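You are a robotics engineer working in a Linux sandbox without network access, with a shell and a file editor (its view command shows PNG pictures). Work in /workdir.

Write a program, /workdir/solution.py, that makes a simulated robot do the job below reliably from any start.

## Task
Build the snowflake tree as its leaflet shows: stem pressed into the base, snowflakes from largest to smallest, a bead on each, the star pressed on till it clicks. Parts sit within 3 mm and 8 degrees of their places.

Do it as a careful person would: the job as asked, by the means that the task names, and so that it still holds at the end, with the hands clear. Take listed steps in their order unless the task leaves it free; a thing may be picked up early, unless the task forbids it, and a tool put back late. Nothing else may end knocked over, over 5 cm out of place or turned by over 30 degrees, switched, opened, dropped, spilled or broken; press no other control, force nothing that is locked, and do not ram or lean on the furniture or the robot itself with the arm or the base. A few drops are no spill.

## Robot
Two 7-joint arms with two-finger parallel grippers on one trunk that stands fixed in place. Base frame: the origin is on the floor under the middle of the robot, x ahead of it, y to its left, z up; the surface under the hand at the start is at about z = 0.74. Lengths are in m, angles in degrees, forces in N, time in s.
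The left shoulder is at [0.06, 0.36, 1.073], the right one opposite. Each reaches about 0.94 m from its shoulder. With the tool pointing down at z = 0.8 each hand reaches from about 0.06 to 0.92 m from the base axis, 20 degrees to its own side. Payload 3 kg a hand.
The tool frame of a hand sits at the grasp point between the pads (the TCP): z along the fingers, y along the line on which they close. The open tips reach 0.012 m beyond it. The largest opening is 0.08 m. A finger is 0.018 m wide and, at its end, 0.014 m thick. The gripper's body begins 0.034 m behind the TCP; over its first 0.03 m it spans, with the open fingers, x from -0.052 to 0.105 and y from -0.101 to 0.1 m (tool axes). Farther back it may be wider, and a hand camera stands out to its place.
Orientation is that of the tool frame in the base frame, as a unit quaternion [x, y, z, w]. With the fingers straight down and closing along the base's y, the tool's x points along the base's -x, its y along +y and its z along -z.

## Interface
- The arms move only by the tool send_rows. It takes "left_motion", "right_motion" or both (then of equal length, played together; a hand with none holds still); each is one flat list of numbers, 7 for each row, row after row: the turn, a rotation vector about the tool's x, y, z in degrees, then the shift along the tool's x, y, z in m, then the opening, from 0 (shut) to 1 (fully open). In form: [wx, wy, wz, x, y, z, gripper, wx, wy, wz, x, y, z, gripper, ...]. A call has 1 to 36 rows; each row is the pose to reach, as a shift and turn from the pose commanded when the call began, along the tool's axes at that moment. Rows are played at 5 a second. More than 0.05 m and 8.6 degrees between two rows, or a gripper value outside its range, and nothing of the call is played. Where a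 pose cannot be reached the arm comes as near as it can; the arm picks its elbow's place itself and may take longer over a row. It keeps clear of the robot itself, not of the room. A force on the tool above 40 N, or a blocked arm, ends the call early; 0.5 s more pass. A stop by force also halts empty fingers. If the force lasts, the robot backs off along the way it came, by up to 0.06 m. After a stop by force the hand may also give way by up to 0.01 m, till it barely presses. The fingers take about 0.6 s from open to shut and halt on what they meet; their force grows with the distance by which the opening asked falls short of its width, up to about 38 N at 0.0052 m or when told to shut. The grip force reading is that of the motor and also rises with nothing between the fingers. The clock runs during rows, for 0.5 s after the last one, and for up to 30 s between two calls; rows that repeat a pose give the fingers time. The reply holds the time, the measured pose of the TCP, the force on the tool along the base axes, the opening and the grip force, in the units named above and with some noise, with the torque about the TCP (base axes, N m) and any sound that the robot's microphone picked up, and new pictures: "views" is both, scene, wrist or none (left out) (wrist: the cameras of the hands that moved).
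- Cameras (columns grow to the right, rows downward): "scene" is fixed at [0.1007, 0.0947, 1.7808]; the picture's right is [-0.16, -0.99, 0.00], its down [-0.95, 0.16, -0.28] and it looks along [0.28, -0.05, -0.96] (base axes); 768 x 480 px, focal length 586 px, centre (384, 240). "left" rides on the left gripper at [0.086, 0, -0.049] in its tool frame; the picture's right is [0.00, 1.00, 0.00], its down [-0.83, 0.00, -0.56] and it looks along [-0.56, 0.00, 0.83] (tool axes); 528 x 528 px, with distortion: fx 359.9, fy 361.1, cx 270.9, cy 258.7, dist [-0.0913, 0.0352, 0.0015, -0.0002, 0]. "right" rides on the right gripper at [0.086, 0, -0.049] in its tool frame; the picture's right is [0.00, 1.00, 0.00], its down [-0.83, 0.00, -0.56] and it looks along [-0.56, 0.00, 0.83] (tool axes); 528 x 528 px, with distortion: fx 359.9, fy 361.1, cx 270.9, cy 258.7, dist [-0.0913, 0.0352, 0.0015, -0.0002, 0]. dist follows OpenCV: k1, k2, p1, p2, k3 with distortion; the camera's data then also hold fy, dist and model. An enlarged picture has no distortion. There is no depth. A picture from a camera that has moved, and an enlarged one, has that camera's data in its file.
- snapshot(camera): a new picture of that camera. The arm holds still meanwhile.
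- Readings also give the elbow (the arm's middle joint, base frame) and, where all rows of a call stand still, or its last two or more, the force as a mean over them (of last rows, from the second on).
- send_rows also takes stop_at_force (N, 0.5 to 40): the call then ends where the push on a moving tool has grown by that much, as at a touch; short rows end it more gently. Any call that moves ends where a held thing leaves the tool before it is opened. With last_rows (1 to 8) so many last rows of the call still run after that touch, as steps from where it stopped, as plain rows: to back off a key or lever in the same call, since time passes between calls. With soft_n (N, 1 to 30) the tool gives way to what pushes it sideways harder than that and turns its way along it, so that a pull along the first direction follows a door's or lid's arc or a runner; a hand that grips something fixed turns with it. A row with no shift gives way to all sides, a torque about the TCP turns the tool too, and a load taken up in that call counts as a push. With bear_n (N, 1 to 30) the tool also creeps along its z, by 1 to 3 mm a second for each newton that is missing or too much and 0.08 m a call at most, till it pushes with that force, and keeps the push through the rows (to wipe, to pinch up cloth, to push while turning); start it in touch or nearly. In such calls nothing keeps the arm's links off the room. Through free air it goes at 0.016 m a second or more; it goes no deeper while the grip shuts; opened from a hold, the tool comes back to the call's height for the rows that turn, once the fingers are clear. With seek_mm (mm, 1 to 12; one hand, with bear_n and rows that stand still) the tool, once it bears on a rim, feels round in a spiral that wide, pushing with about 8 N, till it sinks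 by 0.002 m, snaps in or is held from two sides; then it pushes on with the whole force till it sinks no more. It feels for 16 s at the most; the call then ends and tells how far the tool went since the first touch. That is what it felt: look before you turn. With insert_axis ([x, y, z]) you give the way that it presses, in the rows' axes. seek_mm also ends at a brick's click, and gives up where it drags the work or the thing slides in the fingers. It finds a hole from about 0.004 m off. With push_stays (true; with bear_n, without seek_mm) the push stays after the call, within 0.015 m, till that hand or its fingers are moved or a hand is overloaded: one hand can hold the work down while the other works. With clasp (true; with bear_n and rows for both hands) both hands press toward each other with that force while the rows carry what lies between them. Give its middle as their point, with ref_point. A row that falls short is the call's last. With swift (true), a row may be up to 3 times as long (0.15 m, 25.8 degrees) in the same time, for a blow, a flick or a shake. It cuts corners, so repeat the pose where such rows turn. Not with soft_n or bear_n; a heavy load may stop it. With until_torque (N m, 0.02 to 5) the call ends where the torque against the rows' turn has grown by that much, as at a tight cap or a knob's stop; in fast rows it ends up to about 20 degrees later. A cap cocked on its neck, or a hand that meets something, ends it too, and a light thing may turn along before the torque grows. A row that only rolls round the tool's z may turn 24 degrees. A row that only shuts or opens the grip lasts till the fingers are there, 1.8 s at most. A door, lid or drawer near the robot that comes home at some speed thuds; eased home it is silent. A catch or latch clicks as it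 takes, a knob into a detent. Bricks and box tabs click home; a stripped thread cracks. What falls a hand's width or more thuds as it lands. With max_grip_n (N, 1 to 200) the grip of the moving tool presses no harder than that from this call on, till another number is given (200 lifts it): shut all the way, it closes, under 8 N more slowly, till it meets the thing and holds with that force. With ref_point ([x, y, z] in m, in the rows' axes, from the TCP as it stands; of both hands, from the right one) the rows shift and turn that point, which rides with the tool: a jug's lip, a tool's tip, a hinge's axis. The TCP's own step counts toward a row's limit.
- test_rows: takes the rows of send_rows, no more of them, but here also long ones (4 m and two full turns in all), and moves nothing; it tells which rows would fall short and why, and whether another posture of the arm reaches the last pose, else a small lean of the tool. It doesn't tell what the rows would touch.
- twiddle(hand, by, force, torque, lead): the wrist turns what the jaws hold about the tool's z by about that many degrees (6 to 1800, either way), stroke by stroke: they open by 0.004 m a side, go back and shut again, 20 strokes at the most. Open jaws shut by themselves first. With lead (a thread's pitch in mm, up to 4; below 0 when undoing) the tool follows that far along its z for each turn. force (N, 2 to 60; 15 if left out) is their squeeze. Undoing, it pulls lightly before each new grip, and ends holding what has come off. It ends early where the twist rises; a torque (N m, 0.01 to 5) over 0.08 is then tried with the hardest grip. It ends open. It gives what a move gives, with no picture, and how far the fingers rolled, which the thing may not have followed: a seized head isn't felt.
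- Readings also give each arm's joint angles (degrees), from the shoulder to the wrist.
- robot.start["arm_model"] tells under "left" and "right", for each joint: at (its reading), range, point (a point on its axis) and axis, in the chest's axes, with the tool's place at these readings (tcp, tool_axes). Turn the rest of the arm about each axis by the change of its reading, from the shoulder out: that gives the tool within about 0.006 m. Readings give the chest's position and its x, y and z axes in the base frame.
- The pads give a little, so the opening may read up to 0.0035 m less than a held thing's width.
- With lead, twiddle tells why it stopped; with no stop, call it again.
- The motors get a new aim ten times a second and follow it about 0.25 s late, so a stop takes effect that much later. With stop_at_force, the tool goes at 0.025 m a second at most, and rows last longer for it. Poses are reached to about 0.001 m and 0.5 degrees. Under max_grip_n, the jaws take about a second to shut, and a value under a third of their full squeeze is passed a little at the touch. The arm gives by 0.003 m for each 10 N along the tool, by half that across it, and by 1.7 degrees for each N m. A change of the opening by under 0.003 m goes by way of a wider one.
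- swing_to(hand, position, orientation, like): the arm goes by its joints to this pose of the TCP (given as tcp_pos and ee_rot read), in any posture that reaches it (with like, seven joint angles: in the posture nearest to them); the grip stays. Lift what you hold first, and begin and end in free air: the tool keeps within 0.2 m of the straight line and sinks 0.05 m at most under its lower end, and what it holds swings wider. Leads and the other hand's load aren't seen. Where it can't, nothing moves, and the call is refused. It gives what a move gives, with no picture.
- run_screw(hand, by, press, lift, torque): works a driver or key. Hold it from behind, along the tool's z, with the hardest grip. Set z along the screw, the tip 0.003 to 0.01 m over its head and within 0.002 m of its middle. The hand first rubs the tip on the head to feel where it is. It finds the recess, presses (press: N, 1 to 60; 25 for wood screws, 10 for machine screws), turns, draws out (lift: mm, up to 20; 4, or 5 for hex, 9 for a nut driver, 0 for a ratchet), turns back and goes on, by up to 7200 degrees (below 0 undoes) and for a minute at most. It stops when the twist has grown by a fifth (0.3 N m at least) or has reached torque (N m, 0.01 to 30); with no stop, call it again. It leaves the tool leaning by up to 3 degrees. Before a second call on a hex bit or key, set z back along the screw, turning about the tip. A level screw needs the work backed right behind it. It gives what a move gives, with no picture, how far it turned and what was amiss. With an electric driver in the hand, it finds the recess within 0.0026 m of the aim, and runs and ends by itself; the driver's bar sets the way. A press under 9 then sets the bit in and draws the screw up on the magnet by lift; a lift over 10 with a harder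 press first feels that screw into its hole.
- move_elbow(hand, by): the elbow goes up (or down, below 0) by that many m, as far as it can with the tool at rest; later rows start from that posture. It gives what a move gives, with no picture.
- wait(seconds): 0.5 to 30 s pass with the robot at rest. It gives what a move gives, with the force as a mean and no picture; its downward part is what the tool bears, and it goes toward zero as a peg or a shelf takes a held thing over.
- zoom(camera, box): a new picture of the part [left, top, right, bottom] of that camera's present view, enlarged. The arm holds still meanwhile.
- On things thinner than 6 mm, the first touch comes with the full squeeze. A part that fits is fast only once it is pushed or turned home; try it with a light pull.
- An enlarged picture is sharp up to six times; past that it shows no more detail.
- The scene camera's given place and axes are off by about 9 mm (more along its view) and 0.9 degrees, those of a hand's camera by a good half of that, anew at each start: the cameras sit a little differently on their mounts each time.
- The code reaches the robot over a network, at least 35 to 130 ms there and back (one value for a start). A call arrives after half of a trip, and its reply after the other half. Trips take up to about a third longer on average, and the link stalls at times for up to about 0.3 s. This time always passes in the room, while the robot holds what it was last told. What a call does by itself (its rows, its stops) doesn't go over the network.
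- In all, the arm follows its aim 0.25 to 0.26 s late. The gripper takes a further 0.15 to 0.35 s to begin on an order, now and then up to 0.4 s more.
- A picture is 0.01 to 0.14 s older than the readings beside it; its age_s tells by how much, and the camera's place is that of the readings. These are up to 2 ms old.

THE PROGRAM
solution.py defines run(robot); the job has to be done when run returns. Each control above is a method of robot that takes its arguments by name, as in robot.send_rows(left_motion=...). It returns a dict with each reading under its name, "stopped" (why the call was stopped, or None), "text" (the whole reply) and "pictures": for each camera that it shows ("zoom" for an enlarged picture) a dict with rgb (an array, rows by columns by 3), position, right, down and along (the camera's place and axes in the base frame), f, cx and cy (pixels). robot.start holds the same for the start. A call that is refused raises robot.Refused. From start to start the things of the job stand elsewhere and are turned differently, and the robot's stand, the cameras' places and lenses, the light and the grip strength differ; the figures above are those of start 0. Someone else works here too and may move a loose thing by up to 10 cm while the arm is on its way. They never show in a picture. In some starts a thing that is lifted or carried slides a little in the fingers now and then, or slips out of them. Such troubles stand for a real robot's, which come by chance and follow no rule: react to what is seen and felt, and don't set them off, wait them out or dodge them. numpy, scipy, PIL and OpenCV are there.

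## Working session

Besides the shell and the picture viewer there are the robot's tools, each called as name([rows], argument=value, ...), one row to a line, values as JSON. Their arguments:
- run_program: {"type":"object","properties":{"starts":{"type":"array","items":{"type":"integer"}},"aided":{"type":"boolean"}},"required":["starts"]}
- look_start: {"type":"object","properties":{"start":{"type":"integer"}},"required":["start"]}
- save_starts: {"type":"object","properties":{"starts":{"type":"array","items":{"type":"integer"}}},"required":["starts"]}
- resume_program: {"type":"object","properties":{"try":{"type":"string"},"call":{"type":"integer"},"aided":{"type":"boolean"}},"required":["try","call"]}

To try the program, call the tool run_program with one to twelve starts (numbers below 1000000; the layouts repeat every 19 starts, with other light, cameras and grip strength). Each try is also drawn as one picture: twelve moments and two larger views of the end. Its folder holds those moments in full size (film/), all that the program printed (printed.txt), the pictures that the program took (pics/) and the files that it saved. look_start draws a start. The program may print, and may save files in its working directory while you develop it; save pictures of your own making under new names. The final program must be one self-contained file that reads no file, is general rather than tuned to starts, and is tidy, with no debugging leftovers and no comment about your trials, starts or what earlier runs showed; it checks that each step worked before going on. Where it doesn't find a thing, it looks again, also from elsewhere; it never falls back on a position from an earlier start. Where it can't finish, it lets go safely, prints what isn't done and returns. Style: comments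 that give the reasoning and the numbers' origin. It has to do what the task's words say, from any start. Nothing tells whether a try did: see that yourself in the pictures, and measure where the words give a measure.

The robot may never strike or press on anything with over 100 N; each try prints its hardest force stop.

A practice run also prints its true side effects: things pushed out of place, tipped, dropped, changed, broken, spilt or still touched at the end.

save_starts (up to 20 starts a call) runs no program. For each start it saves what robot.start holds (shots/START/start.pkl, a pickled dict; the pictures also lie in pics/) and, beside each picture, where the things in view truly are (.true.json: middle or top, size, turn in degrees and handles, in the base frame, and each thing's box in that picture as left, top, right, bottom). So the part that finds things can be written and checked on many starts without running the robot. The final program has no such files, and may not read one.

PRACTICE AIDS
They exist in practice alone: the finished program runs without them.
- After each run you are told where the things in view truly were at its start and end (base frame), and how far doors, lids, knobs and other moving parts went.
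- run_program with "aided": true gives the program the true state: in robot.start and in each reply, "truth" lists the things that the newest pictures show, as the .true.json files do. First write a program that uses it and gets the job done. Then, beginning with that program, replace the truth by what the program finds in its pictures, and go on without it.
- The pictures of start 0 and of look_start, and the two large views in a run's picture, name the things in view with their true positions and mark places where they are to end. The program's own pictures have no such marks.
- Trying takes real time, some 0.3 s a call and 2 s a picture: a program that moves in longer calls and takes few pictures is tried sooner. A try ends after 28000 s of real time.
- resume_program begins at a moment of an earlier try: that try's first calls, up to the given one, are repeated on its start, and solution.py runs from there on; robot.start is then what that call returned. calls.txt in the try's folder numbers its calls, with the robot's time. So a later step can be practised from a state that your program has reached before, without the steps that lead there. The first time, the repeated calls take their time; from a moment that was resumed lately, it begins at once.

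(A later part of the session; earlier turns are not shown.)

```bash
cd /workdir; cat dev/p4_world.py; cat dev/p6_plan.py
```

```text
# ------------------------------------------------------------------ the table and what is on it
# Maps have one cell for each 2 mm square of the table in reach; rows run along x and columns along y.

CELL = 0.002
MAP_CORNER = np.array([0.0, -0.8])
MAP_SHAPE = (650, 800)
CELL_PLACES = np.stack(np.indices(MAP_SHAPE), axis=-1) * CELL + MAP_CORNER


def cell_of(points):
    cells = np.round((np.asarray(points)[..., :2] - MAP_CORNER) / CELL).astype(int)
    return tuple(np.moveaxis(np.clip(cells, 0, np.array(MAP_SHAPE) - 1), -1, 0))


def within(point, radius):
    return np.linalg.norm(CELL_PLACES - point[:2], axis=-1) < radius


def widened(heights, by):
    return cv2.dilate(heights, disc(round(by / CELL)))


def in_sight(points, eye, heights):
    """Which of these points are not hidden from the eye by what the map has within 15 cm of them."""
    rays = points[:, None] + unit(eye - points)[:, None] * np.geomspace(0.003, 0.15, 30)[:, None]
    return np.all(heights[cell_of(rays)] < rays[..., 2] + 0.001, axis=1)


def stamp(heights, shape, place, corner=MAP_CORNER):
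    """Raise the map to the top of each of the shape's pieces."""
    for piece in shape.pieces:
        points = apply(place, piece)
        cells = (points[:, :2] - corner) / CELL
        first = np.maximum(cells.min(axis=0).astype(int), 0)
        window = heights[tuple(map(slice, first, np.maximum(cells.max(axis=0).astype(int) + 2, first)))]
        if window.size:
            hull = cv2.convexHull(np.round((cells - first)[:, ::-1] * 16).astype(np.int32))
            mask = cv2.fillConvexPoly(np.zeros(window.shape, np.uint8), hull, 1, shift=4)
            np.maximum(window, mask * points[:, 2].max(), out=window)


WHOLE_MAP = np.s_[0:MAP_SHAPE[0], 0:MAP_SHAPE[1]]


def window_round(area, margin):
    """The part of the map that holds this area and so many cells around it."""
    return tuple(slice(max(cells.min() - margin, 0), cells.max() + margin) for cells in np.nonzero(area))


def from_above(view, colour, height, window=WHOLE_MAP):
    """The view's score for that colour on the level plane at that height, and where it shows that plane."""
    places, frame = CELL_PLACES[window], view.frame
    camera = np.array([[view.focal[0], 0, view.centre[0]], [0, view.focal[1], view.centre[1]], [0, 0, 1]])
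    plane = np.column_stack([[0, CELL, 0], [CELL, 0, 0], np.append(places[0, 0], height) - frame[:3, 3]])
    shown = (view.hidden == 0).astype(np.float32)
    layers = cv2.warpPerspective(cv2.merge([view.score(colour) * shown, shown]), camera @ frame[:3, :3].T @ plane,
                                 places.shape[1::-1], flags=cv2.INTER_LINEAR | cv2.WARP_INVERSE_MAP)
    return np.moveaxis(layers, -1, 0)


def agreement(views, colour, height, window=WHOLE_MAP):
    """Mean score over the views that show a cell: high only where the colour really lies at that height."""
    score, shown = sum(from_above(view, colour, height, window) for view in views)
    return score / np.maximum(shown, 1)


def find_mat(views, height):
    """The mat's middle and turn as a pose, or None if the views do not show all of it."""
    mask = cv2.morphologyEx((agreement(views, "mat", height) > 0.5).astype(np.uint8), cv2.MORPH_OPEN, disc(3))
    points = CELL_PLACES[largest_patch(mask > 0)]
    if len(points) * CELL ** 2 < 0.5 * MAT_SIZE.prod():
        return None
    middle, sides, turn = cv2.minAreaRect(points.astype(np.float32))
    turn = wrapped(turn + (90 if sides[0] > sides[1] else 0), 180)
    return pose(turn_about("z", turn), [*middle, height]) if abs(np.sort(sides) - MAT_SIZE).max() < 0.06 else None


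def find_leaflet(taken, area):
    """The middle of the leaflet's foot as a pose, x to the rear: the best straight edge of its width. Or None."""
    half = round(LEAFLET_WIDTH / 2 / CELL) + 12
    window = window_round(area, half)
    offsets = (np.stack(np.indices((2 * half + 1,) * 2), axis=-1) - half) * CELL
    best, foot = 0.5, None  # a clean edge gives 1
    for turn in np.arange(-35, 35, 0.5):
        behind, along = np.moveaxis(offsets @ turn_about("z", turn)[:2, :2], -1, 0)
        inside = (abs(behind - 0.01) < 0.01) & (abs(along) < LEAFLET_WIDTH / 2)
        around = (abs(behind) < 0.02) & (abs(along) < LEAFLET_WIDTH / 2 + 0.02) & ~inside
        match = cv2.filter2D(taken[window], cv2.CV_32F, inside / inside.sum() - around / around.sum()) * area[window]
        if match.max() > best:
            spot = CELL_PLACES[window].reshape(-1, 2)[np.argmax(match)]
            best, foot = match.max(), pose(turn_about("z", turn), [*spot, 0])
    return foot


def map_ground(views, mat):
    """Heights of the table, the mat and what stands beside it."""
    table = mat[2, 3] - MAT_THICKNESS
    ahead, aside = np.moveaxis((CELL_PLACES - mat[:2, 3]) @ mat[:2, :2], -1, 0)
    off_mat = np.maximum(abs(ahead) - MAT_SIZE[0] / 2, abs(aside) - MAT_SIZE[1] / 2)
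    # A cell that any view shows as bare table has nothing on it. Of the others, the leaflets and the printer
    # are grey or white. Before the mat there is only the table's edge.
    bare = functools.reduce(np.maximum, (from_above(view, "table", table)[0] for view in views)) > 0.5
    taken = ~bare & (agreement(views, "white", table) > 0.3) & (off_mat > 0.003) & (ahead > -MAT_SIZE[0] / 2)
    taken = cv2.morphologyEx(taken.astype(np.uint8), cv2.MORPH_OPEN, disc(2))
    taken = cv2.morphologyEx(taken, cv2.MORPH_CLOSE, disc(4))
    foot = find_leaflet(taken, (ahead > 0) & (off_mat < 0.2) & (abs(aside) < MAT_SIZE[1] / 2))
    # The printer stands beside the mat; what is behind it may be as tall as a leaflet.
    tall = (ahead > MAT_SIZE[0] / 2 + 0.1) | (abs(aside) < MAT_SIZE[1] / 2)
    rise = cv2.morphologyEx(taken, cv2.MORPH_OPEN, disc(7)) * np.where(tall, LEAFLET_HEIGHT, CLUTTER_HEIGHT)
    if foot is not None:  # it is some 6 mm thick, and hides the table behind it and a wedge at each side
        behind, along = np.moveaxis((CELL_PLACES - foot[:2, 3]) @ foot[:2, :2], -1, 0)
        beside = abs(along) - LEAFLET_WIDTH / 2
        rise[(behind > -0.02) & (beside < 0.02 + 2 * behind) & (beside < 0.1)] = 0
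        sheet = (behind > -0.001) & (beside < 0.003)
        rise[sheet] = np.minimum(0.006 + behind[sheet] * np.tan(np.radians(60)), LEAFLET_HEIGHT)
    # The mat is mapped 1 mm small: beads lean on its edge, and a finger may graze that.
    return (table + np.maximum(rise, (off_mat < -0.001) * MAT_THICKNESS)).astype(np.float32)


def rests(shape):
    """The ways a part can lie: its turn, its origin's height over the ground, and heights at which it shows.

    The kit holds flakes on 12 mm posts and the stem in a 16 mm block. A fallen stem rests on its collar and on
    its tip or the base's rim, and a fallen star may stand on two points. The last way is the flattest.
    """
    level = np.eye(3)
    return {
        "flake": [(level, 0.014, [0.016], range(0, 60, 10)), (level, 0.002, [0.004], range(0, 60, 10))],
        "bead": [(level, 0.0075, [0.004], [0])],
        "base": [(level, 0.022, [0.022], [0])],
        "stem": [(level, 0.016, [0.06, 0.09, 0.12, 0.15], [0]),
                 (turn_about("y", 75), 0.012, [0.025, 0.04], range(0, 360, 6)),
                 (turn_about("y", 93.5), 0.012, [0.007], range(0, 360, 6))],
        "star": [(level, 0.036, [0.03, 0.045], range(0, 180, 15)),
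                 (turn_about("y", 72), 0.021, [0.015, 0.03], range(0, 360, 15)),
                 (turn_about("x", 90), 0.006, [0.008], range(0, 360, 15))],
    }[shape.kind]


def sightings(shape, views, world, area, count, support=0.0):
    """The `count` likeliest placings of a shape in an area of the map, from matching its plan to the colours.

    support: the height over the mat of what it lies on.
    """
    half = round(np.linalg.norm(shape.corners, axis=1).max() / CELL) + 6
    window = window_round(area, half)
    found = []
    for turn, lift, levels, yaws in rests(shape):
        evidence = np.mean([agreement(views, shape.colour, world.mat[2, 3] + support + level, window)
                            for level in levels], axis=0)
        if shape is BEAD:  # the round corners of the other job's red card would pass for beads
            card = cv2.morphologyEx((evidence > 0.5).astype(np.uint8), cv2.MORPH_OPEN, disc(10))
            evidence *= cv2.dilate(card, disc(15)) == 0
        matches = []
        for yaw in yaws:
            plan = np.zeros((2 * half + 1,) * 2, np.float32)
            stamp(plan, shape, pose(turn_about("z", yaw) @ turn, UP * lift), np.full(2, -half * CELL))
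            inside = plan > max(min(levels) - 0.005, 0)
            around = (cv2.dilate(inside.astype(np.uint8), disc(4)) > 0) & ~inside
            matches.append(cv2.filter2D(evidence, -1, inside / inside.sum() - around / around.sum()))
        best = np.max(matches, axis=0) * area[window]
        for row, column in np.argwhere((best > 0.15) & (best == cv2.dilate(best, disc(6)))):
            spot = CELL_PLACES[window][row, column]
            yaw = yaws[np.argmax([match[row, column] for match in matches])]
            found.append((best[row, column],
                          pose(turn_about("z", yaw) @ turn, [*spot, world.level_at(spot) + support + lift])))
    return [place for _, place in sorted(found, key=lambda entry: -entry[0])[:count]]


def find_all(shape, views, world, area, wanted, support=0.0):
    """Up to `wanted` separate placings of the shape that fit the views well, best first."""
    # A bead's plan says nothing about its axis; other parts may be propped up on something.
    turns = tilts(45, 90) if shape is BEAD else tilts(15) if support else ()
    fits, doubt, heights = [], [20, 20, 20, 5, 5, 6], world.blinds()
    for seed in sightings(shape, views, world, area, wanted + 3, support):
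        showing = [view for view in views if view.shows(view.project(seed[:3, 3]))]
        fits.append(fit(alone(shape), seed, showing, doubt, turns, heights=heights))
        if shape is STAR:  # only the socket tells which of its points is the top
            fits[-1] = max((fit(alone(STAR), fits[-1][0] @ pose(turn_about("y", turn)), showing, doubt, heights=heights)
                            for turn in range(0, 360, 72)), key=lambda entry: entry[1])
        if wanted == 1 and fits[-1][1] > PLAIN_FIT:
            break
    places = []
    for place, quality in sorted(fits, key=lambda entry: -entry[1]):
        sunk = apply(place, shape.corners)[:, 2].min() < world.mat[2, 3] - MAT_THICKNESS - 0.005
        if (quality > GOOD_FIT and area[cell_of(place[:3, 3])] and not sunk
                and all(difference(place, other)[0] > 0.015 for other in places)):
            places.append(world.rested(shape, shape.upright(place)))
    return places[:wanted]


class Part:
    """A loose part and where it was last seen."""

    def __init__(self, name, shape, place):
        self.name, self.shape, self.place = name, shape, place


class World:
    """What is known of the table: the ground, the loose parts and the tree so far."""

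    def __init__(self):
        self.mat = None
        self.ground = np.full(MAP_SHAPE, TABLE_GUESS + LEAFLET_HEIGHT, np.float32)  # till it is mapped
        self.fixtures = np.zeros(MAP_SHAPE, np.float32)  # the posts and blocks that hold the parts
        self.loose = []
        self.tree = None  # the top of the base's hole, turned as the mat is
        self.sway = np.zeros(3)  # how far the stem's tip is off the upright: it has a degree of play in the base
        self.built = []  # shapes on the tree, each with its seat in the tree's frame

    @property
    def swayed_tree(self):
        return pose(turn_between(UP, unit(UP * STEM.top + self.sway)) @ self.tree[:3, :3], self.tree[:3, 3])

    def on_mat(self, points, margin=0.0):
        local = (np.asarray(points)[..., :2] - self.mat[:2, 3]) @ self.mat[:2, :2]
        return np.all(abs(local) < MAT_SIZE / 2 + margin, axis=-1)

    def level_at(self, point):
        return self.mat[2, 3] - (0.0 if self.on_mat(point) else MAT_THICKNESS)

    def room_on_mat(self, heights):
        """For each cell, how far the bare mat extends round it on that map."""
        return ndimage.distance_transform_edt(abs(heights - self.mat[2, 3]) < 0.001) * CELL

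    def forget(self, part):
        self.loose = [other for other in self.loose if other is not part]

    def rested(self, shape, place):
        """The placing made exact where it is within the fit's error of lying flat on its support."""
        for turn, lift, _, _ in rests(shape):
            up = place[:3, :3] @ turn.T @ UP
            height = self.level_at(place[:3, 3]) + lift
            if angle_between(up, UP) < (11 if shape is BEAD else 4) and abs(place[2, 3] - height) < 0.003:
                return pose(turn_between(up, UP) @ place[:3, :3], [*place[:2, 3], height])
        return place

    def grounded(self, shape, place, eye):
        """One view tells distance poorly. Move the part along the line of sight onto the ground, if that is near."""
        lowest = min(apply(place, shape.corners), key=lambda corner: corner[2])
        rise, sight = self.level_at(lowest) - lowest[2], place[:3, 3] - eye
        return shifted(place, sight * rise / sight[2]) if abs(rise) < 0.005 else place

    def note_fixture(self, part):
        """A part that stands clear of the ground stands on something that will stay there."""
        sizes = {"flake": (0.011, 0.020), "stem": (0.026, 0.016), "star": (0.004, 0.014)}  # radius and height
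        if part.shape.kind in sizes and part.place[2, 3] > self.mat[2, 3] + 0.012:
            radius, top = sizes[part.shape.kind]
            self.fixtures[within(part.place[:3, 3], radius)] = self.mat[2, 3] + top

    def heights(self, without=None, built=None):
        """The height map, less one loose part, with the tree as built so far or as given."""
        heights = np.maximum(self.ground, self.fixtures)
        for part in self.loose:
            if part is not without:
                stamp(heights, part.shape, part.place)
        for shape, seat in self.built if built is None else built:
            stamp(heights, shape, self.swayed_tree @ seat)
        return heights

    def lying_on(self, part):
        """The other loose parts that lie over some of this one."""
        corners, covers = apply(part.place, part.shape.corners), []
        for other in self.loose:
            if other.place[2, 3] > part.place[2, 3] + 0.001 and apart(other.place[:3, 3], part.place[:3, 3]) < 0.12:
                tops = np.zeros(MAP_SHAPE, np.float32)
                stamp(tops, other.shape, other.place)
                if np.any(tops[cell_of(corners)] > corners[:, 2]):
                    covers.append(other)
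        return covers

    def blinds(self, part=None):
        """What may hide that part from a camera: the height map without it, widened by the map's error."""
        return widened(self.heights(part), CELL)


# ------------------------------------------------------------------ choosing grips

SLACK = 0.010  # the fingers open this much wider than the part
TIP_ROOM = 0.003  # kept between the hand and what is under it: the errors of the map and of the arm
QUIET_FALL = 0.075  # a part may slide this far down the stem without a thud

Plan = collections.namedtuple("Plan", "cost part arm hand width end fall")


def flake_grips(shape, place):
    """The pads meet the outer corners of two neighbouring diamonds and stay outside the branches.

    These end at 0.42 of the radius. With the hub on the camera's side, it is clear of the palm and in plain
    view. The other way round serves for a flake that is low on the stem, or lies in a tight spot.
    """
    ways = (180, 0, 0), (180, 15, 3), (180, 30, 10), (0, 0, 15), (0, -15, 18), (0, -30, 20)  # heading, lean and cost
    for notch, (way, lean, cost) in itertools.product(range(30, 360, 60), ways):
        pads = place @ pose(hand_turn(notch + way, lean), towards(notch) * (0.5 * shape.radius + 0.009) + UP * 0.003)
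        yield pads, pads[:3, 3], 1.08 * shape.radius, cost


def star_grips(place):
    """By its faces, or less firmly by two of its points, from any direction round the line between the pads."""
    # The turn about its face's normal, the heading, the height over its middle, the width and a cost.
    holds = (0, 0, 0.0, 0.012, 0), (0, 90, 0.008, 0.0495, 5), (144, 90, 0.008, 0.0495, 10), (216, 90, 0.008, 0.0495, 10)
    for (turn, heading, along, width, cost), way, lean in itertools.product(holds, (0, 180), range(-180, 180, 10)):
        middle = place @ pose(turn_about("y", turn)) @ pose(hand_turn(heading + way, lean), UP * along)
        for aside in (0, -3, 3):
            yield (middle @ pose(place=[aside / 1000, 0, 0]), middle[:3, 3], width,
                   cost + angle_between(middle[:3, 2], -UP) / 12 + aside ** 2 / 6)


def round_grips(shape, place):
    """Grips on a bead or the stem, with the line between the pads level."""
    axis = place[:3, 2]
    # Where along its axis it is held, and a cost.
    if shape is BEAD:
        holds = [(0.0, 0)]
    elif axis[2] > 0.97:  # the tip stays 16 mm short of the palm, but a full tree leaves only its last 13 mm free
        holds = [(0.149, 0), (0.163, 15)]
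    else:  # a lying stem is clear of the mat nearer its collar
        holds = [(0.09, 0), (0.065, 1), (0.115, 2), (0.04, 3), (0.14, 4)]
    width = 0.021 if shape is BEAD else 0.007
    headings = [bearing(axis), bearing(axis) + 180, *(range(0, 360, 15) if shape is BEAD or axis[2] > 0.97 else ())]
    # Off the pads' middle, the fingers fit beside the mat's edge or the leaflet's foot.
    leans, asides = (0, 8, -8, 12, -12, 17, -17, 30, -30, 40), (0, -3, 3, -5, 5)
    for (along, cost), heading, lean, aside in itertools.product(holds, headings, leans, asides):
        held = apply(place, UP * along)
        # The pads should close across the axis. A bead is round up to 45 degrees off that; beyond, it turns
        # till its flat ends meet the pads, which is good only for setting it aside.
        askew = abs(towards(heading + 90) @ axis)
        cost += 12 * askew + 20 * ramp(askew, 0.55, 0.7) + abs(lean) / 12 + aside ** 2 / 6
        yield pose(hand_turn(heading, lean), held + towards(heading) * aside / 1000), held, width, cost


def grips(shape, place):
    """Ways to hold the part, handiest first: the pose of the pads' middle, the point held, its width, and a cost."""
    ways = star_grips(place) if shape is STAR else (flake_grips if shape.kind == "flake" else round_grips)(shape, place)
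    return sorted(ways, key=lambda way: way[3])


class Room:
    """A height map with the margin that a hand needs at rest (2 mm), and with those that it would like to have."""

    def __init__(self, heights):
        self.tight = widened(heights, 0.002)
        self.easy = [widened(heights, margin) for margin in (0.004, 0.012)]


class Target:
    """Where a part is to go, the map of what it meets there, and how far from there it may be let go.

    tips: by how much it may be tipped when it is let go, to keep the hand nearer to upright.
    """

    def __init__(self, seat, heights, most_fall, tips=(0,)):
        self.seat, self.room, self.most_fall, self.tips = seat, Room(heights), most_fall, tips

    def best_hand(self, arm, shape, placing, width, coming_from, cost_per_degree=0.017):
        """The cheapest hand pose that seats a part so held: (cost, pose, how far above it the hand has to stop)."""
        options = []
        for flip, spin in itertools.product((0, 180) if shape.flips else (0,), range(0, 360, shape.step or 15)):
            exact = self.seat[:3, :3] @ turn_about("z", spin) @ turn_about("x", flip) @ placing[:3, :3].T
            lean = angle_between(exact[:, 2], -UP)
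            for tip in {min(tip, lean) for tip in self.tips}:
                if lean - tip < 96:
                    turn = turn_by(unit(cross(exact[:, 2], -UP)) * np.radians(tip)) @ exact
                    hand = pose(turn, self.seat[:3, 3] - turn @ placing[:3, 3])
                    strain = max(arm.strain(hand), arm.strain(shifted(hand, UP * (self.most_fall + 0.035))))
                    options.append((strain + (lean - tip) / 12 + (tip / 15) ** 2
                                    + cost_per_degree * difference(hand, coming_from)[1], hand))
        load = [apply(placing, shape.corners)] if any(self.tips) else []  # tipped, it reaches below its seat
        best = np.inf, None, None
        for cost, hand in sorted(options, key=lambda option: option[0]):
            if cost >= best[0]:
                break
            fall = max(0.0, arm.rise_needed(hand, self.room.tight, width + SLACK, load) + TIP_ROOM)
            # A falling flake may turn by some degrees.
            cost += (100 if shape.step else 20) * fall + 12 * ramp(fall, QUIET_FALL, QUIET_FALL + 0.015)
            if fall <= self.most_fall and cost < best[0]:
                best = cost, hand, fall
        return best


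def plans(arms, part, heights, target, failed=()):
    """Ways to pick the part up and bring it to the target, cheapest first.

    The cost adds up the arm's strain, the hand's lean, its nearness to other things, how much of the part these
    hide from the camera, the part's fall, and how many of the failed plans had much the same grip.
    """
    room = Room(heights)
    found, least = [], {}
    for (pads, held, width, cost), arm in itertools.product(grips(part.shape, part.place), arms):
        bound = found[0].cost if len(found) >= 4 else np.inf
        if cost > bound:
            break
        hand = pads @ pose(place=-UP * PAD_MIDDLE)
        cost += arm.strain(hand) + 15 * max(0.0, -arm.sign * hand[1, 3])  # each hand is best on its own side
        cost += 5 * sum(np.all(np.less(difference(old.hand, hand), (0.015, 25))) for old in failed if old.arm is arm)
        if hand[2, 2] > -0.7 or cost >= bound:
            continue
        rise = max(0.0, arm.rise_needed(hand, room.tight, width + SLACK) + TIP_ROOM)
        hand = shifted(hand, UP * rise)
        across, _, along = (held - hand[:3, 3]) @ hand[:3, :3]
        if abs(across) > 0.006 or along > 0.0115:  # the part would be at the pads' very edge
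            continue
        cost += 200 * rise + 8 * ramp(along, 0.0085, 0.0115)
        cost += sum(4 * ramp(arm.rise_needed(hand, easy, width + SLACK), 0, 0.01) for easy in room.easy)
        cost += 6 * np.mean(~in_sight(apply(part.place, part.shape.corners[::7]), arm.eye_at(hand), room.tight))
        placing = np.linalg.inv(hand) @ part.place
        key = arm, *np.round(placing[:3, 2:].ravel(), 3)  # grips that differ by a turn about the part's axis end alike
        if cost + least.get(key, 0.0) < bound:
            more, end, fall = target.best_hand(arm, part.shape, placing, width, hand)
            least[key] = min(least.get(key, np.inf), more)
            if end is not None:
                found.append(Plan(cost + more, part, arm, hand, width, end, fall))
                found.sort(key=lambda plan: plan.cost)
    return found
```

```bash
cd /workdir; cat dev/p5_arm.py; cat dev/debug.py; cat dev/exp.py
```

```text
# ------------------------------------------------------------------ the arms
# The hand's measures are in mm in the tool frame, from the robot's description and from side views.

PAD_MIDDLE = 0.003  # beyond the TCP
FULL_OPENING = 0.08
TOUCH = 3  # N; the force readings scatter by 1 N
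UPPER_ARM, FOREARM, WRIST_OFFSET, WRIST_HEIGHT = 0.327, 0.393, 0.088, 0.207  # from start["arm_model"]
HAND_BOXES = [
    box((-21, 21), (-103, 103), (-75, -34)),  # palm
    box((-32, 32), (-105, 105), (-108, -75)),  # back of the hand
    box((-53, -21), (-18, 18), (-86, -44)),  # box on the side away from the camera
    apply(pose(turn_about("y", -34), [0.086, 0, -0.049]), box((-12, 12), (-13, 13), (-26, -2))),  # camera
    apply(pose(turn_about("y", -21), [0.026, 0, -0.089]), box((0, 62), (-5, 5), (-10, 0))),  # its rod
]


class Mishap(Exception):
    """A step did not work; it can be done over after a new look."""


class GiveUp(Exception):
    """The job cannot go on."""


class Load:
    """A part in the fingers, with its placing in the tool frame, its width, and where the hand took it."""

    def __init__(self, part, placing, gap, taken_at):
        self.name, self.shape, self.placing, self.gap, self.taken_at = part.name, part.shape, placing, gap, taken_at

    @property
    def held_point(self):
        """The point of the part's axis that is nearest to the middle of the pads, in the tool frame."""
        return apply(self.placing, apply(np.linalg.inv(self.placing), UP * PAD_MIDDLE) * UP)


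def finger_pieces(gap):
    """Pad, slanting link and root of both fingers, as convex pieces with eight corners."""
    link = np.array([(x, y, z) for x in (-10, 10) for pair in (((16, -24), (7, -5)), ((26, -24), (14, -5)))
                     for y, z in pair]) / 1000
    one = [box((-9, 9), (0, 14), (-5.5, 12)), link, box((-10.5, 10.5), (11, 26), (-34, -22))]
    return [(piece + [0, gap / 2, 0]) * [1, side, 1] for piece in one for side in (1, -1)]


def skin(corners, spacing):
    """Points on the faces of a piece with eight corners."""
    cube = corners.reshape(2, 2, 2, 3)
    counts = [int(np.linalg.norm(np.diff(cube, axis=axis), axis=-1).max() / spacing) + 2 for axis in range(3)]
    shares = np.array(list(itertools.product(*(np.linspace(0, 1, count) for count in counts))))
    shares = shares[np.any((shares == 0) | (shares == 1), axis=1)]
    return np.einsum("ni,nj,nk,ijkc->nc", *(np.column_stack([1 - share, share]) for share in shares.T), cube)


def tube(low, high, radius):
    """Points on a tube along z, close enough together that the stem cannot pass between them."""
    return np.vstack([ring(radius, height, int(radius * 750)) for height in np.arange(low, high, 0.008)])


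@functools.lru_cache(maxsize=None)
def finger_skin(gap_mm):
    return np.vstack([skin(piece, 0.003) for piece in finger_pieces(gap_mm / 1000)])


def wrist_frame(hand, forearm, hinge):
    """The wrist's frame for these directions: y along its hinge, toward the arm's left, and z up the forearm."""
    tool = hand[:3, 2]
    place = hand[:3, 3] - WRIST_HEIGHT * tool - WRIST_OFFSET * unit(cross(tool, hinge))
    return pose(np.column_stack([cross(forearm, hinge), hinge, -forearm]), place)


def heading_of(hand):
    """Where the hand's camera would point if the hand were stood upright."""
    return bearing(turn_between(hand[:3, 2], -UP) @ hand[:3, 0])


class Arm:
    """One arm: its readings, its camera, a rough model of its posture, and its moves."""

    def __init__(self, robot, side, readings, sounds):
        self.robot, self.side, self.readings, self.sounds = robot, side, readings, sounds
        self.sign = 1 if side == "left" else -1
        self.lens = Lens()
        self.opening = self.gap
        self.load = None
        self.leant = False
        self.mount = np.linalg.inv(self.hand) @ View(robot.start["pictures"][side], self.lens).given
        model = self.model = robot.start["arm_model"][side]
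        self.chest = pose(np.array(readings["chest axes"]).T, readings["chest position"])
        self.shoulder = apply(self.chest, model["point"][1])
        # The hand's turn against the wrist's offset with the last joint in the middle of its range.
        offset = np.subtract(model["point"][6], model["point"][5]) @ np.array(model["tool_axes"]).T
        sense = np.sign(np.dot(model["axis"][6], model["tool_axes"][2]))
        self.middle_roll = -bearing(offset) + sense * (np.mean(model["range"][6]) - model["at"][6])
        # The wrist has a handle that points along that offset in the same middle position.
        handle = apply(pose(turn_about("z", -self.middle_roll)), box((30, 92), (-24, 24), (-150, -108)))
        self.body = np.vstack([skin(piece, 0.006) for piece in HAND_BOXES + [handle]]
                              + [tube(-0.25, -0.108, 0.046)])
        # The forearm ends in a drum round the hinge that stands out 13 cm toward the other arm. With the fingers
        # at the table, that hangs lower than the stem's tip.
        drum = np.vstack([tube(-0.06, 0.14, radius) for radius in (0.058, 0.03)]) @ turn_about("x", -90).T
        bridge = skin(box((-45, 45), (30, 132), (0, 200)), 0.007)
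        self.forearm = np.vstack([drum, bridge, tube(0.0, 0.26, 0.058)]) * [1, -self.sign, 1]

    @property
    def hand(self):
        return pose(Rotation.from_quat(self.readings[self.side + "_ee_rot"]).as_matrix(),
                    self.readings[self.side + "_tcp_pos"])

    @property
    def gap(self):
        return self.readings[self.side + "_finger_gap"]

    def eye_at(self, hand):
        return apply(hand, self.mount[:3, 3])

    def posture(self, hand):
        """The arm with its elbow up: the wrist's frame, the stretch, the roll from mid range and the wrist's bend."""
        tool = hand[:3, 2]
        above = hand[:3, 3] - WRIST_HEIGHT * tool
        offset = unit((above - self.shoulder) * [1, 1, 0])
        level = cross(UP, offset)
        for _ in range(3):
            wrist = above - WRIST_OFFSET * offset
            stretch = np.linalg.norm(wrist - self.shoulder)
            cosine = (stretch ** 2 + FOREARM ** 2 - UPPER_ARM ** 2) / (2 * stretch * FOREARM)
            # The forearm's axis dips 12 degrees under the line from elbow to wrist.
            slope = np.arcsin((wrist - self.shoulder)[2] / stretch) - np.arccos(np.clip(cosine, -1, 1)) - np.radians(12)
            forearm = unit((wrist - self.shoulder) * [1, 1, 0]) * np.cos(slope) + UP * np.sin(slope)
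            # The wrist's hinge lies across forearm and tool; where these are nearly in line it stays level.
            hinge = cross(forearm, tool)
            hinge = unit(hinge * np.sign(unit(hinge) @ level + 0.3) + 0.1 * level)
            offset = unit(cross(tool, hinge))
        roll = wrapped(-bearing(offset @ hand[:3, :3]) - self.middle_roll)
        bend = np.degrees(np.arctan2(forearm @ offset, forearm @ tool))
        return wrist_frame(hand, forearm, hinge), stretch, roll, bend

    def strain(self, hand):
        """0 for an easy pose, some units near a limit of the arm, infinite beyond it.

        The arm is straight at 0.72, rolls 164 degrees each way and bends back by 33 at the wrist.
        """
        _, stretch, roll, bend = self.posture(hand)
        if not (0.2 < stretch < 0.713 and abs(roll) < 152 and bend > -22):
            return np.inf
        return 4 * (ramp(stretch, 0.66, 0.713) + ramp(abs(roll), 110, 152) + ramp(bend, 20, -22))

    def rise_needed(self, hand, heights, gap, load=(), swings=(-6, 6)):
        """How far the hand has to go up (or may go down) for it, the forearm and these tool points to clear the map.

        swings: how far round the tool's axis the wrist may be from where it is with the elbow right up.
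        """
        wrist = np.linalg.inv(hand) @ self.posture(hand)[0]
        forearms = [apply(hand @ pose(turn_about("z", swing)) @ wrist, self.forearm) for swing in swings]
        points = np.vstack([apply(hand, np.vstack([self.body, finger_skin(round(gap * 1000)), *load])), *forearms])
        return float(np.max(heights[cell_of(points)] - points[:, 2]))

    def forearm_clears(self, hand, heights):
        """Whether the forearm, turned as the joints now read, clears the map once the hand is lowered to that pose."""
        turn, axes = self.chest[:3, :3], np.array(self.model["axis"])
        changes = np.subtract(self.readings[self.side + "_joint angles"], self.model["at"])
        for axis, change in zip(axes[:5], changes):
            turn = turn @ turn_by(axis * np.radians(change))
        points = apply(wrist_frame(hand, -self.sign * turn @ axes[4], turn @ axes[5]), self.forearm)
        return np.all(widened(heights, 0.004)[cell_of(points)] < points[:, 2])

    def glide(self, start, end, step, angle=6):
        """Poses after `start` up to `end`, so far apart at most, turning the way that the last joint allows."""
        headings = np.array([heading_of(start), heading_of(end)])
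        sweep = bearing(end[:3, 3] - self.shoulder) - bearing(start[:3, 3] - self.shoulder)
        expected = sweep - (self.posture(end)[2] - self.posture(start)[2])
        swing = expected + wrapped(headings[1] - headings[0] - expected)
        first, last = (turn_about("z", -heading) @ hand[:3, :3] for heading, hand in zip(headings, (start, end)))
        tilt = Rotation.from_matrix(last @ first.T).as_rotvec()
        shift = end[:3, 3] - start[:3, 3]
        count = int(max(np.linalg.norm(shift) / step, (abs(swing) + np.degrees(np.linalg.norm(tilt))) / angle)) + 1
        return [pose(turn_about("z", headings[0] + swing * share) @ turn_by(tilt * share) @ first,
                     start[:3, 3] + shift * share) for share in np.arange(1, count + 1) / count]

    def rows(self, poses):
        """Rows from the measured pose. The robot adds them to its commanded pose, which works off the arm's sag."""
        steps = np.linalg.inv(self.hand) @ np.array(poses)
        turns = Rotation.from_matrix(steps[:, :3, :3]).as_rotvec(degrees=True)
        for before, turn in zip(turns, turns[1:]):
            if np.linalg.norm(turn - before) > 180:  # past half a turn the vector has to grow on, not flip round
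                turn -= 360 * unit(turn)
        rows = np.column_stack([turns, steps[:, :3, 3], np.full(len(steps), min(self.opening / FULL_OPENING, 1.0))])
        return {self.side + "_motion": rows.ravel().tolist()}

    def reaches(self, *poses):
        """The robot's own verdict on going through these poses."""
        path = [self.hand]
        for end in poses:
            path += self.glide(path[-1], end, 1.0, 60)
        return "fall short" not in self.robot.test_rows(**self.rows(path[1:]))["text"]

    def send(self, poses, **options):
        """Play the poses. Returns why the arm stopped short, or None; raises Mishap if the load is lost."""
        for first in range(0, len(poses), 20):  # 20 rows stay under half a turn from where their call began
            shift, turn = difference(self.hand, poses[first])
            if shift > 0.049 or turn > 8.5:
                return "it fell behind"
            reply = self.robot.send_rows(**self.rows(poses[first:first + 20]), **options)
            self.readings.update(reply)
            self.sounds += re.findall("snap|click|pop", " ".join(re.findall("heard:.*", reply["text"])))
            self.leant = "leant on" in reply["text"]
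            if self.load and (reply["stopped"] or self.gap < self.load.gap - 0.002):
                self.readings.update(self.robot.wait(seconds=1))  # empty fingers take a second to shut
                self.load.gap = self.gap
                if self.gap < 0.002:
                    self.load = None
                    raise Mishap("it slipped out of the fingers")
            if reply["stopped"]:
                return reply["stopped"]
        return None

    def line(self, end, step=0.02, **options):
        """A straight move in rows of this length. The last row is repeated for the arm to come to rest."""
        return self.send(self.glide(self.hand, end, step) + [end], **options)

    def feel_to(self, end, step):
        """A straight move that ends at a touch; one that is not felt again at a second go was only noise."""
        return self.line(end, step, stop_at_force=TOUCH) and self.line(end, step, stop_at_force=TOUCH)

    def settle(self, end, near=0.001):
        """Go there and work off what the joints' friction leaves, which is up to 2 mm."""
        for _ in range(3):
            if np.any(np.array(difference(self.hand, end)) > (near, 0.7)):
                self.line(end)

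    def raise_elbow(self, unless_within):
        """The elbow creeps sideways from move to move, and the posture model holds only while it is up."""
        sideways = unit(cross(UP, self.posture(self.hand)[0][:3, 3] - self.shoulder))
        if abs(sideways @ (self.readings[self.side + "_elbow"] - self.shoulder)) > unless_within:
            self.readings.update(self.robot.move_elbow(hand=self.side, by=0.3))

    @property
    def wound_up(self):
        """Under an upright upper arm the first and third joints wind up against each other."""
        return abs(self.readings[self.side + "_joint angles"][0]) > 70

    def unwind(self):
        """Swing back to the posture of the start. That takes much free air round the hand."""
        with contextlib.suppress(self.robot.Refused):
            self.readings.update(self.robot.swing_to(
                hand=self.side, position=self.readings[self.side + "_tcp_pos"],
                orientation=self.readings[self.side + "_ee_rot"], like=self.robot.start[self.side + "_joint angles"]))

    def travel(self, end, heights, then_down=0.0):
        """Go to a pose as low as 25 mm of room under and around arm and load allow, and straight down at the end.

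        then_down: how much lower the hand is to go afterwards.
        """
        self.raise_elbow(0.05)
        path = [self.hand] + self.glide(self.hand, end, 0.015, 3.5)
        room = widened(heights, 0.025)
        load = [apply(self.load.placing, self.load.shape.corners)] if self.load else []
        # On the way, the creeping elbow swings the wrist round by up to 45 degrees.
        levels = [hand[2, 3] + max(0.0, self.rise_needed(hand, room, self.gap, load, (-45, 0, 45)) + 0.025)
                  for hand in path]
        # One hill without dips, begun a step early and ended a step late.
        levels = np.minimum(np.maximum.accumulate(levels), np.maximum.accumulate(levels[::-1])[::-1])
        levels = ndimage.maximum_filter1d(levels, 3)
        over = [shifted(hand, UP * (level - hand[2, 3])) for hand, level in zip(path, levels)]
        across = [hand for before, after in zip(over, over[1:]) for hand in self.glide(before, after, 0.02)]
        # The arm cuts corners unless their pose is repeated.
        stopped = self.send(self.glide(path[0], over[0], 0.03) + [over[0]] + across[1::2] + [over[-1]] * 2)
        lowest = shifted(end, -UP * then_down)
        if not stopped and not self.forearm_clears(lowest, heights):
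            self.raise_elbow(0.0)
            stopped = None if self.forearm_clears(lowest, heights) else "its forearm has no room"
        if not stopped and over[-1][2, 3] > end[2, 3]:
            stopped = self.line(end, 0.025)
        if stopped or difference(self.hand, end)[0] > 0.012:
            raise Mishap(f"the {self.side} hand did not get to where it was sent ({stopped})")

    def set_fingers(self, opening, force=None):
        self.opening, self.load = opening, None
        self.send([self.hand] * 2, **({"max_grip_n": force} if force else {}))

    def look(self, points=None):
        """A picture of the whole view, or enlarged as far as still shows these points."""
        picture = self.robot.start["pictures"][self.side]
        size = len(picture["rgb"])
        half = size / 2
        if points is not None:
            local = apply(np.linalg.inv(self.hand @ self.mount @ self.lens.seat), points)
            pixels = local[:, :2] / np.maximum(local[:, 2:], 0.005) * picture["f"] + [picture["cx"], picture["cy"]]
            low, high = np.clip([pixels.min(axis=0), pixels.max(axis=0)], 0, size)
            half = max((high - low).max() / 2 + 20, size / 8)
        if half < 0.4 * size:
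            middle = np.clip((low + high) / 2, half, size - half)
            reply = self.robot.zoom(camera=self.side, box=np.round([*(middle - half), *(middle + half)]).tolist())
        else:
            reply = self.robot.snapshot(camera=self.side)
        self.readings.update(reply)
        view = View(reply["pictures"]["zoom" if half < 0.4 * size else self.side], self.lens)
        self.hide_in(view)
        return view

    def hide_in(self, view, pieces=()):
        """Mark the fingers, and these pieces of the hand, as hiding what lies behind them in the view."""
        margin = round(self.lens.doubt * view.pixels_per_metre(self.hand[:3, 3])) + 2
        hide(finger_pieces(self.gap) + list(pieces), self.hand, [view], margin)




# ======================= DEBUG HARNESS (not in the final file)
import time as _time, traceback as _tb, pickle as _pk
np.set_printoptions(precision=4, suppress=True, linewidth=170)
_log = open('log.txt', 'w'); _S = {'n': 0, 'calls': 0, 'truth': [], 't': 0, 'pics': 0, 'quiet': False}
def _say(*a): print('[%d %.0fs]' % (_S['calls'], _S['t']), *a, file=_log, flush=True)
_vinit = View.__init__
def _keep(self, picture, lens):
    _vinit(self, picture, lens); rgb = np.ascontiguousarray(picture['rgb'])
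    if 'dist' in picture: rgb = cv2.undistort(rgb, np.array([[self.focal[0],0,self.centre[0]],[0,self.focal[1],self.centre[1]],[0,0,1]]), np.asarray(picture['dist'],float))
    self.rgb = rgb; self.call = _S['calls']
View.__init__ = _keep
def _draw(view, items, text):
    im = view.rgb[..., ::-1].copy(); im[view.hidden > 0] = im[view.hidden > 0]*.7+np.array([70,0,0])
    for shape, place in items:
        for P, _, _ in contours(shape, place, view):
            for p in view.project(apply(place, P)) if len(P) else []:
                if abs(p).max() < 3000: cv2.circle(im, (int(p[0]*16), int(p[1]*16)), 14, (255,255,0), -1, cv2.LINE_AA, 4)
    cv2.putText(im, text, (3, 520), 0, .6, (0,255,255), 2); return im
def _truth(shape, place):
    c = place[:3,3] + place[:3,2]*{'stem': .0775, 'star': -.005}.get(shape.kind, 0)
    T = [t for t in _S['truth'] if shape.kind in t['name'] and (shape.kind != 'flake' or abs(max(t['size'])-2*shape.radius) < .004)]
    if not T: return ''
    t = min(T, key=lambda t: np.linalg.norm(t['centre']-c))
    return 'ERR %s yaw %.1f truetilt %s' % (((c-t['centre'])*1e3).round(1), wrapped(bearing(place[:3,0])-t['yaw'], shape.step or 1e-9), t['tilt'])
_fit = fit
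def fit(group, guess, views, doubt, turns=(), pivot=None, reach=0.005, heights=None):
    place, q = _fit(group, guess, views, doubt, turns, pivot, reach, heights)
    if not _S['quiet']:
        import sys; f = sys._getframe(1); who = f.f_code.co_name
        _S['n'] += 1
        _say('  fit%03d' % _S['n'], who, group[0][0].kind, 'q %.2f' % q, 'd', ((place[:3,3]-guess[:3,3])*1e3).round(1), '%.1f deg' % difference(place, guess)[1], 'tilt %.1f' % angle_between(place[:3,2], UP), _truth(group[0][0], place))
        if views and (_S['truth'] or q < .6):
            _pk.dump(dict(who=who, kind=group[0][0].kind, radius=group[0][0].radius, guess=guess, place=place, doubt=doubt, pivot=pivot, reach=reach, truth=_S['truth'],
                views=[dict(jpg=cv2.imencode('.png', v.rgb)[1], frame=v.frame, focal=v.focal, centre=v.centre, cast=v.lens.cast, hidden=np.packbits(v.hidden)) for v in views]), open('d%03d.pkl' % _S['n'], 'wb'))
        for i, v in enumerate(views[:2]):
            cv2.imwrite('f%03d%s.jpg' % (_S['n'], 'b'*i), _draw(v, [(s, place@seat) for s, seat in group], '%s c%d q%.2f' % (who, v.call, q)), [1, 85])
    return place, q
_find_all = find_all
def find_all(shape, views, world, area, wanted, support=0.0):
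    _S['quiet'] = True; r = _find_all(shape, views, world, area, wanted, support); _S['quiet'] = False
    for p in r: _say('  found', shape.kind, p[:3,3], 'tilt %.0f' % angle_between(p[:3,2], UP), _truth(shape, p))
    if len(r) < wanted: _say('  MISSING', shape.kind, wanted-len(r), support)
    return r
_calibrate = calibrate
def calibrate(views, lens):
    r = _calibrate(views, lens); _say('calib', len(views), np.array(r), views[0].lens.seat[:3,3]*1e3, views[0].lens.cast); return r
def _wrap(name, show=lambda a, r: ''):
    f = getattr(Builder, name)
    def g(self, *a, **k):
        if name not in ('choose', 'bring', 'check_seat'): _say(name, [n for n,_,_ in self.steps_left[:1]])
        t = _time.process_time()
        try: r = f(self, *a, **k)
        except Mishap as e: _say('MISHAP in', name, e); raise
        s = show(a, r)
        if s: _say(' ', name, s, 'cpu %.1f' % (_time.process_time()-t))
        return r
    setattr(Builder, name, g)
def _hs(h): return '%s head %.0f tilt %.0f' % (h[:3,3].round(3), heading_of(h), angle_between(h[:3,2], -UP))
_wrap('choose', lambda a, r: 'NONE' if r is None else '%s %s %s cost %.1f fall %.3f' % (r.part.name, r.arm.side, _hs(r.hand), r.cost, r.fall))
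_wrap('bring', lambda a, r: '%s fall %.3f' % (_hs(r[0]), r[1]))
for _n in ('pick', 'thread', 'press_home', 'set_aside', 'look_round', 'put_down', 'straighten', 'turn_flake', 'find_tree_again', 'move_tree', 'sweep'): _wrap(_n)
_wrap('check_seat', lambda a, r: str(r))
_it = Builder.inspect_tree
def _itree(self, views):
    r = _it(self, views); _say('  tree', r, self.world.tree[:2,3], 'sway', (self.world.sway[:2]*1e3).round(1)); return r
Builder.inspect_tree = _itree
_travel = Arm.travel
def _tr(self, end, heights, then_down=0.0):
    try: _travel(self, end, heights, then_down)
    finally: _say('  travel', self.side, _hs(end), 'J', np.round(self.readings[self.side+'_joint angles']).astype(int), 'model roll %.0f bend %.0f' % self.posture(self.hand)[2:])
Arm.travel = _tr
_survey = Builder.survey
def _sv(self):
    _survey(self); H = self.world.heights()
    cv2.imwrite('heights.png', cv2.applyColorMap((np.sqrt(np.clip((H-.735)/.3,0,1))*255).astype(np.uint8), cv2.COLORMAP_TURBO)[::-1,::-1][:550])
Builder.survey = _sv
class _Spy:
    def __init__(s, robot): s.robot, s.start, s.Refused = robot, robot.start, robot.Refused; _S['truth'] = robot.start.get('truth', [])
    def __getattr__(s, name):
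        def call(**k):
            r = getattr(s.robot, name)(**k); _S['calls'] += 1; _S['t'] = r.get('time', _S['t'])
            if r.get('pictures') and 'truth' in r: _S['truth'] = r['truth'] + [t for t in _S['truth'] if 'bead' in t['name'] and all(apart(t['centre'], u['centre']) > .002 for u in r['truth']) or t['name'] not in [u['name'] for u in r['truth']]]
            extra = [l for l in r['text'].split('\n') if l.strip() and not l.startswith(('left_', 'right_', 'chest', 'time', 'truth', 'every row', 'left joints allow', 'right joints allow'))]
            if name in ('move_elbow', 'swing_to'): _say('   ', name)
            if name == 'send_rows' and (r['stopped'] or extra) or name == 'test_rows' and extra:
                side = 'left' if 'left_motion' in k else 'right'
                _say('   ', name, side, {a: b for a, b in k.items() if 'motion' not in a}, r.get(side+'_tcp_pos'), r.get(side+'_wrist_force'), r.get(side+'_finger_gap'), r['stopped'], ' | '.join(extra)[:170])
            return r
        return call
_run = run
def run(robot):
    try: _run(_Spy(robot))
    except Exception: _say(_tb.format_exc()); print(_tb.format_exc()[-400:])
    _say('end cpu %.0f' % _time.process_time())
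_if = Builder.inspect_finished
def _ifin(self):
    _if(self); _say('  FINISHED turns', np.round([askew(*e) for e in self.world.built if e[0].step], 1), 'sway', (self.world.sway[:2]*1e3).round(1))
Builder.inspect_finished = _ifin

# ======================= FAULT EXPERIMENTS (not in the final file)
CHANCE = {'stem': .4, 'star': .5, 'flake': .25, 'bead': .2}
_F = {'rng': None, 'cut': None, 'open_from': None, 'done': set()}
_rows = Arm.rows
def _r(self, poses):
    r = _rows(self, poses)
    if _F['open_from'] is not None:
        m = r[self.side + '_motion']
        for i in range(_F['open_from'], len(poses)): m[7*i+6] = min((self.gap + .014)/.08, 1)
    return r
Arm.rows = _r
_send = Arm.send
def _s(self, poses, **k):
    if _F['cut'] is None or not self.load: return _send(self, poses, **k)
    n = int(_F['cut']*len(poses)); _F['cut'] = None
    poses = (poses + [poses[-1]]*5)[:n+4]; head, tail = poses[:-8], poses[-8:]
    if head: _send(self, head)
    load, self.load = self.load, None
    _F['open_from'] = max(len(tail)-5, 0); _send(self, tail); _F['open_from'] = None
    _say('FAULT drop at', self.hand[:3,3])
    self.opening = self.gap; _send(self, [self.hand]*3); self.opening = 0; self.load = load
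    return _send(self, [self.hand]*8)
Arm.send = _s
_bring = Builder.bring
def _br(self, arm, target_of, entry, at_tree=True):
    if _F['rng'] is None: _F['rng'] = np.random.default_rng(int(arm.robot.start['pictures']['left']['rgb'].sum()))
    name = self.steps_left[0][0]
    if at_tree and name not in _F['done']:
        _F['done'].add(name)
        if _F['rng'].random() < CHANCE[arm.load.shape.kind]: _F['cut'] = _F['rng'].random()
    return _bring(self, arm, target_of, entry, at_tree)
Builder.bring = _br
_true_up = Builder.true_up
def _tu(self):
    global askew
    if 'knock' not in _F['done']:
        _F['done'].add('knock'); self.inspect_finished(); real = askew
        for k in _F['rng'].choice(7, 2, replace=False):
            angle = _F['rng'].choice([-1, 1])*_F['rng'].uniform(8, 28); askew = lambda shape, seat: angle
            _say('FAULT turn flake', k+1, -angle)
            try: self.turn_flake(*self.world.built[2+2*k])
            finally: askew = real
            self.inspect_finished()
    return _true_up(self)
Builder.true_up = _tu
```

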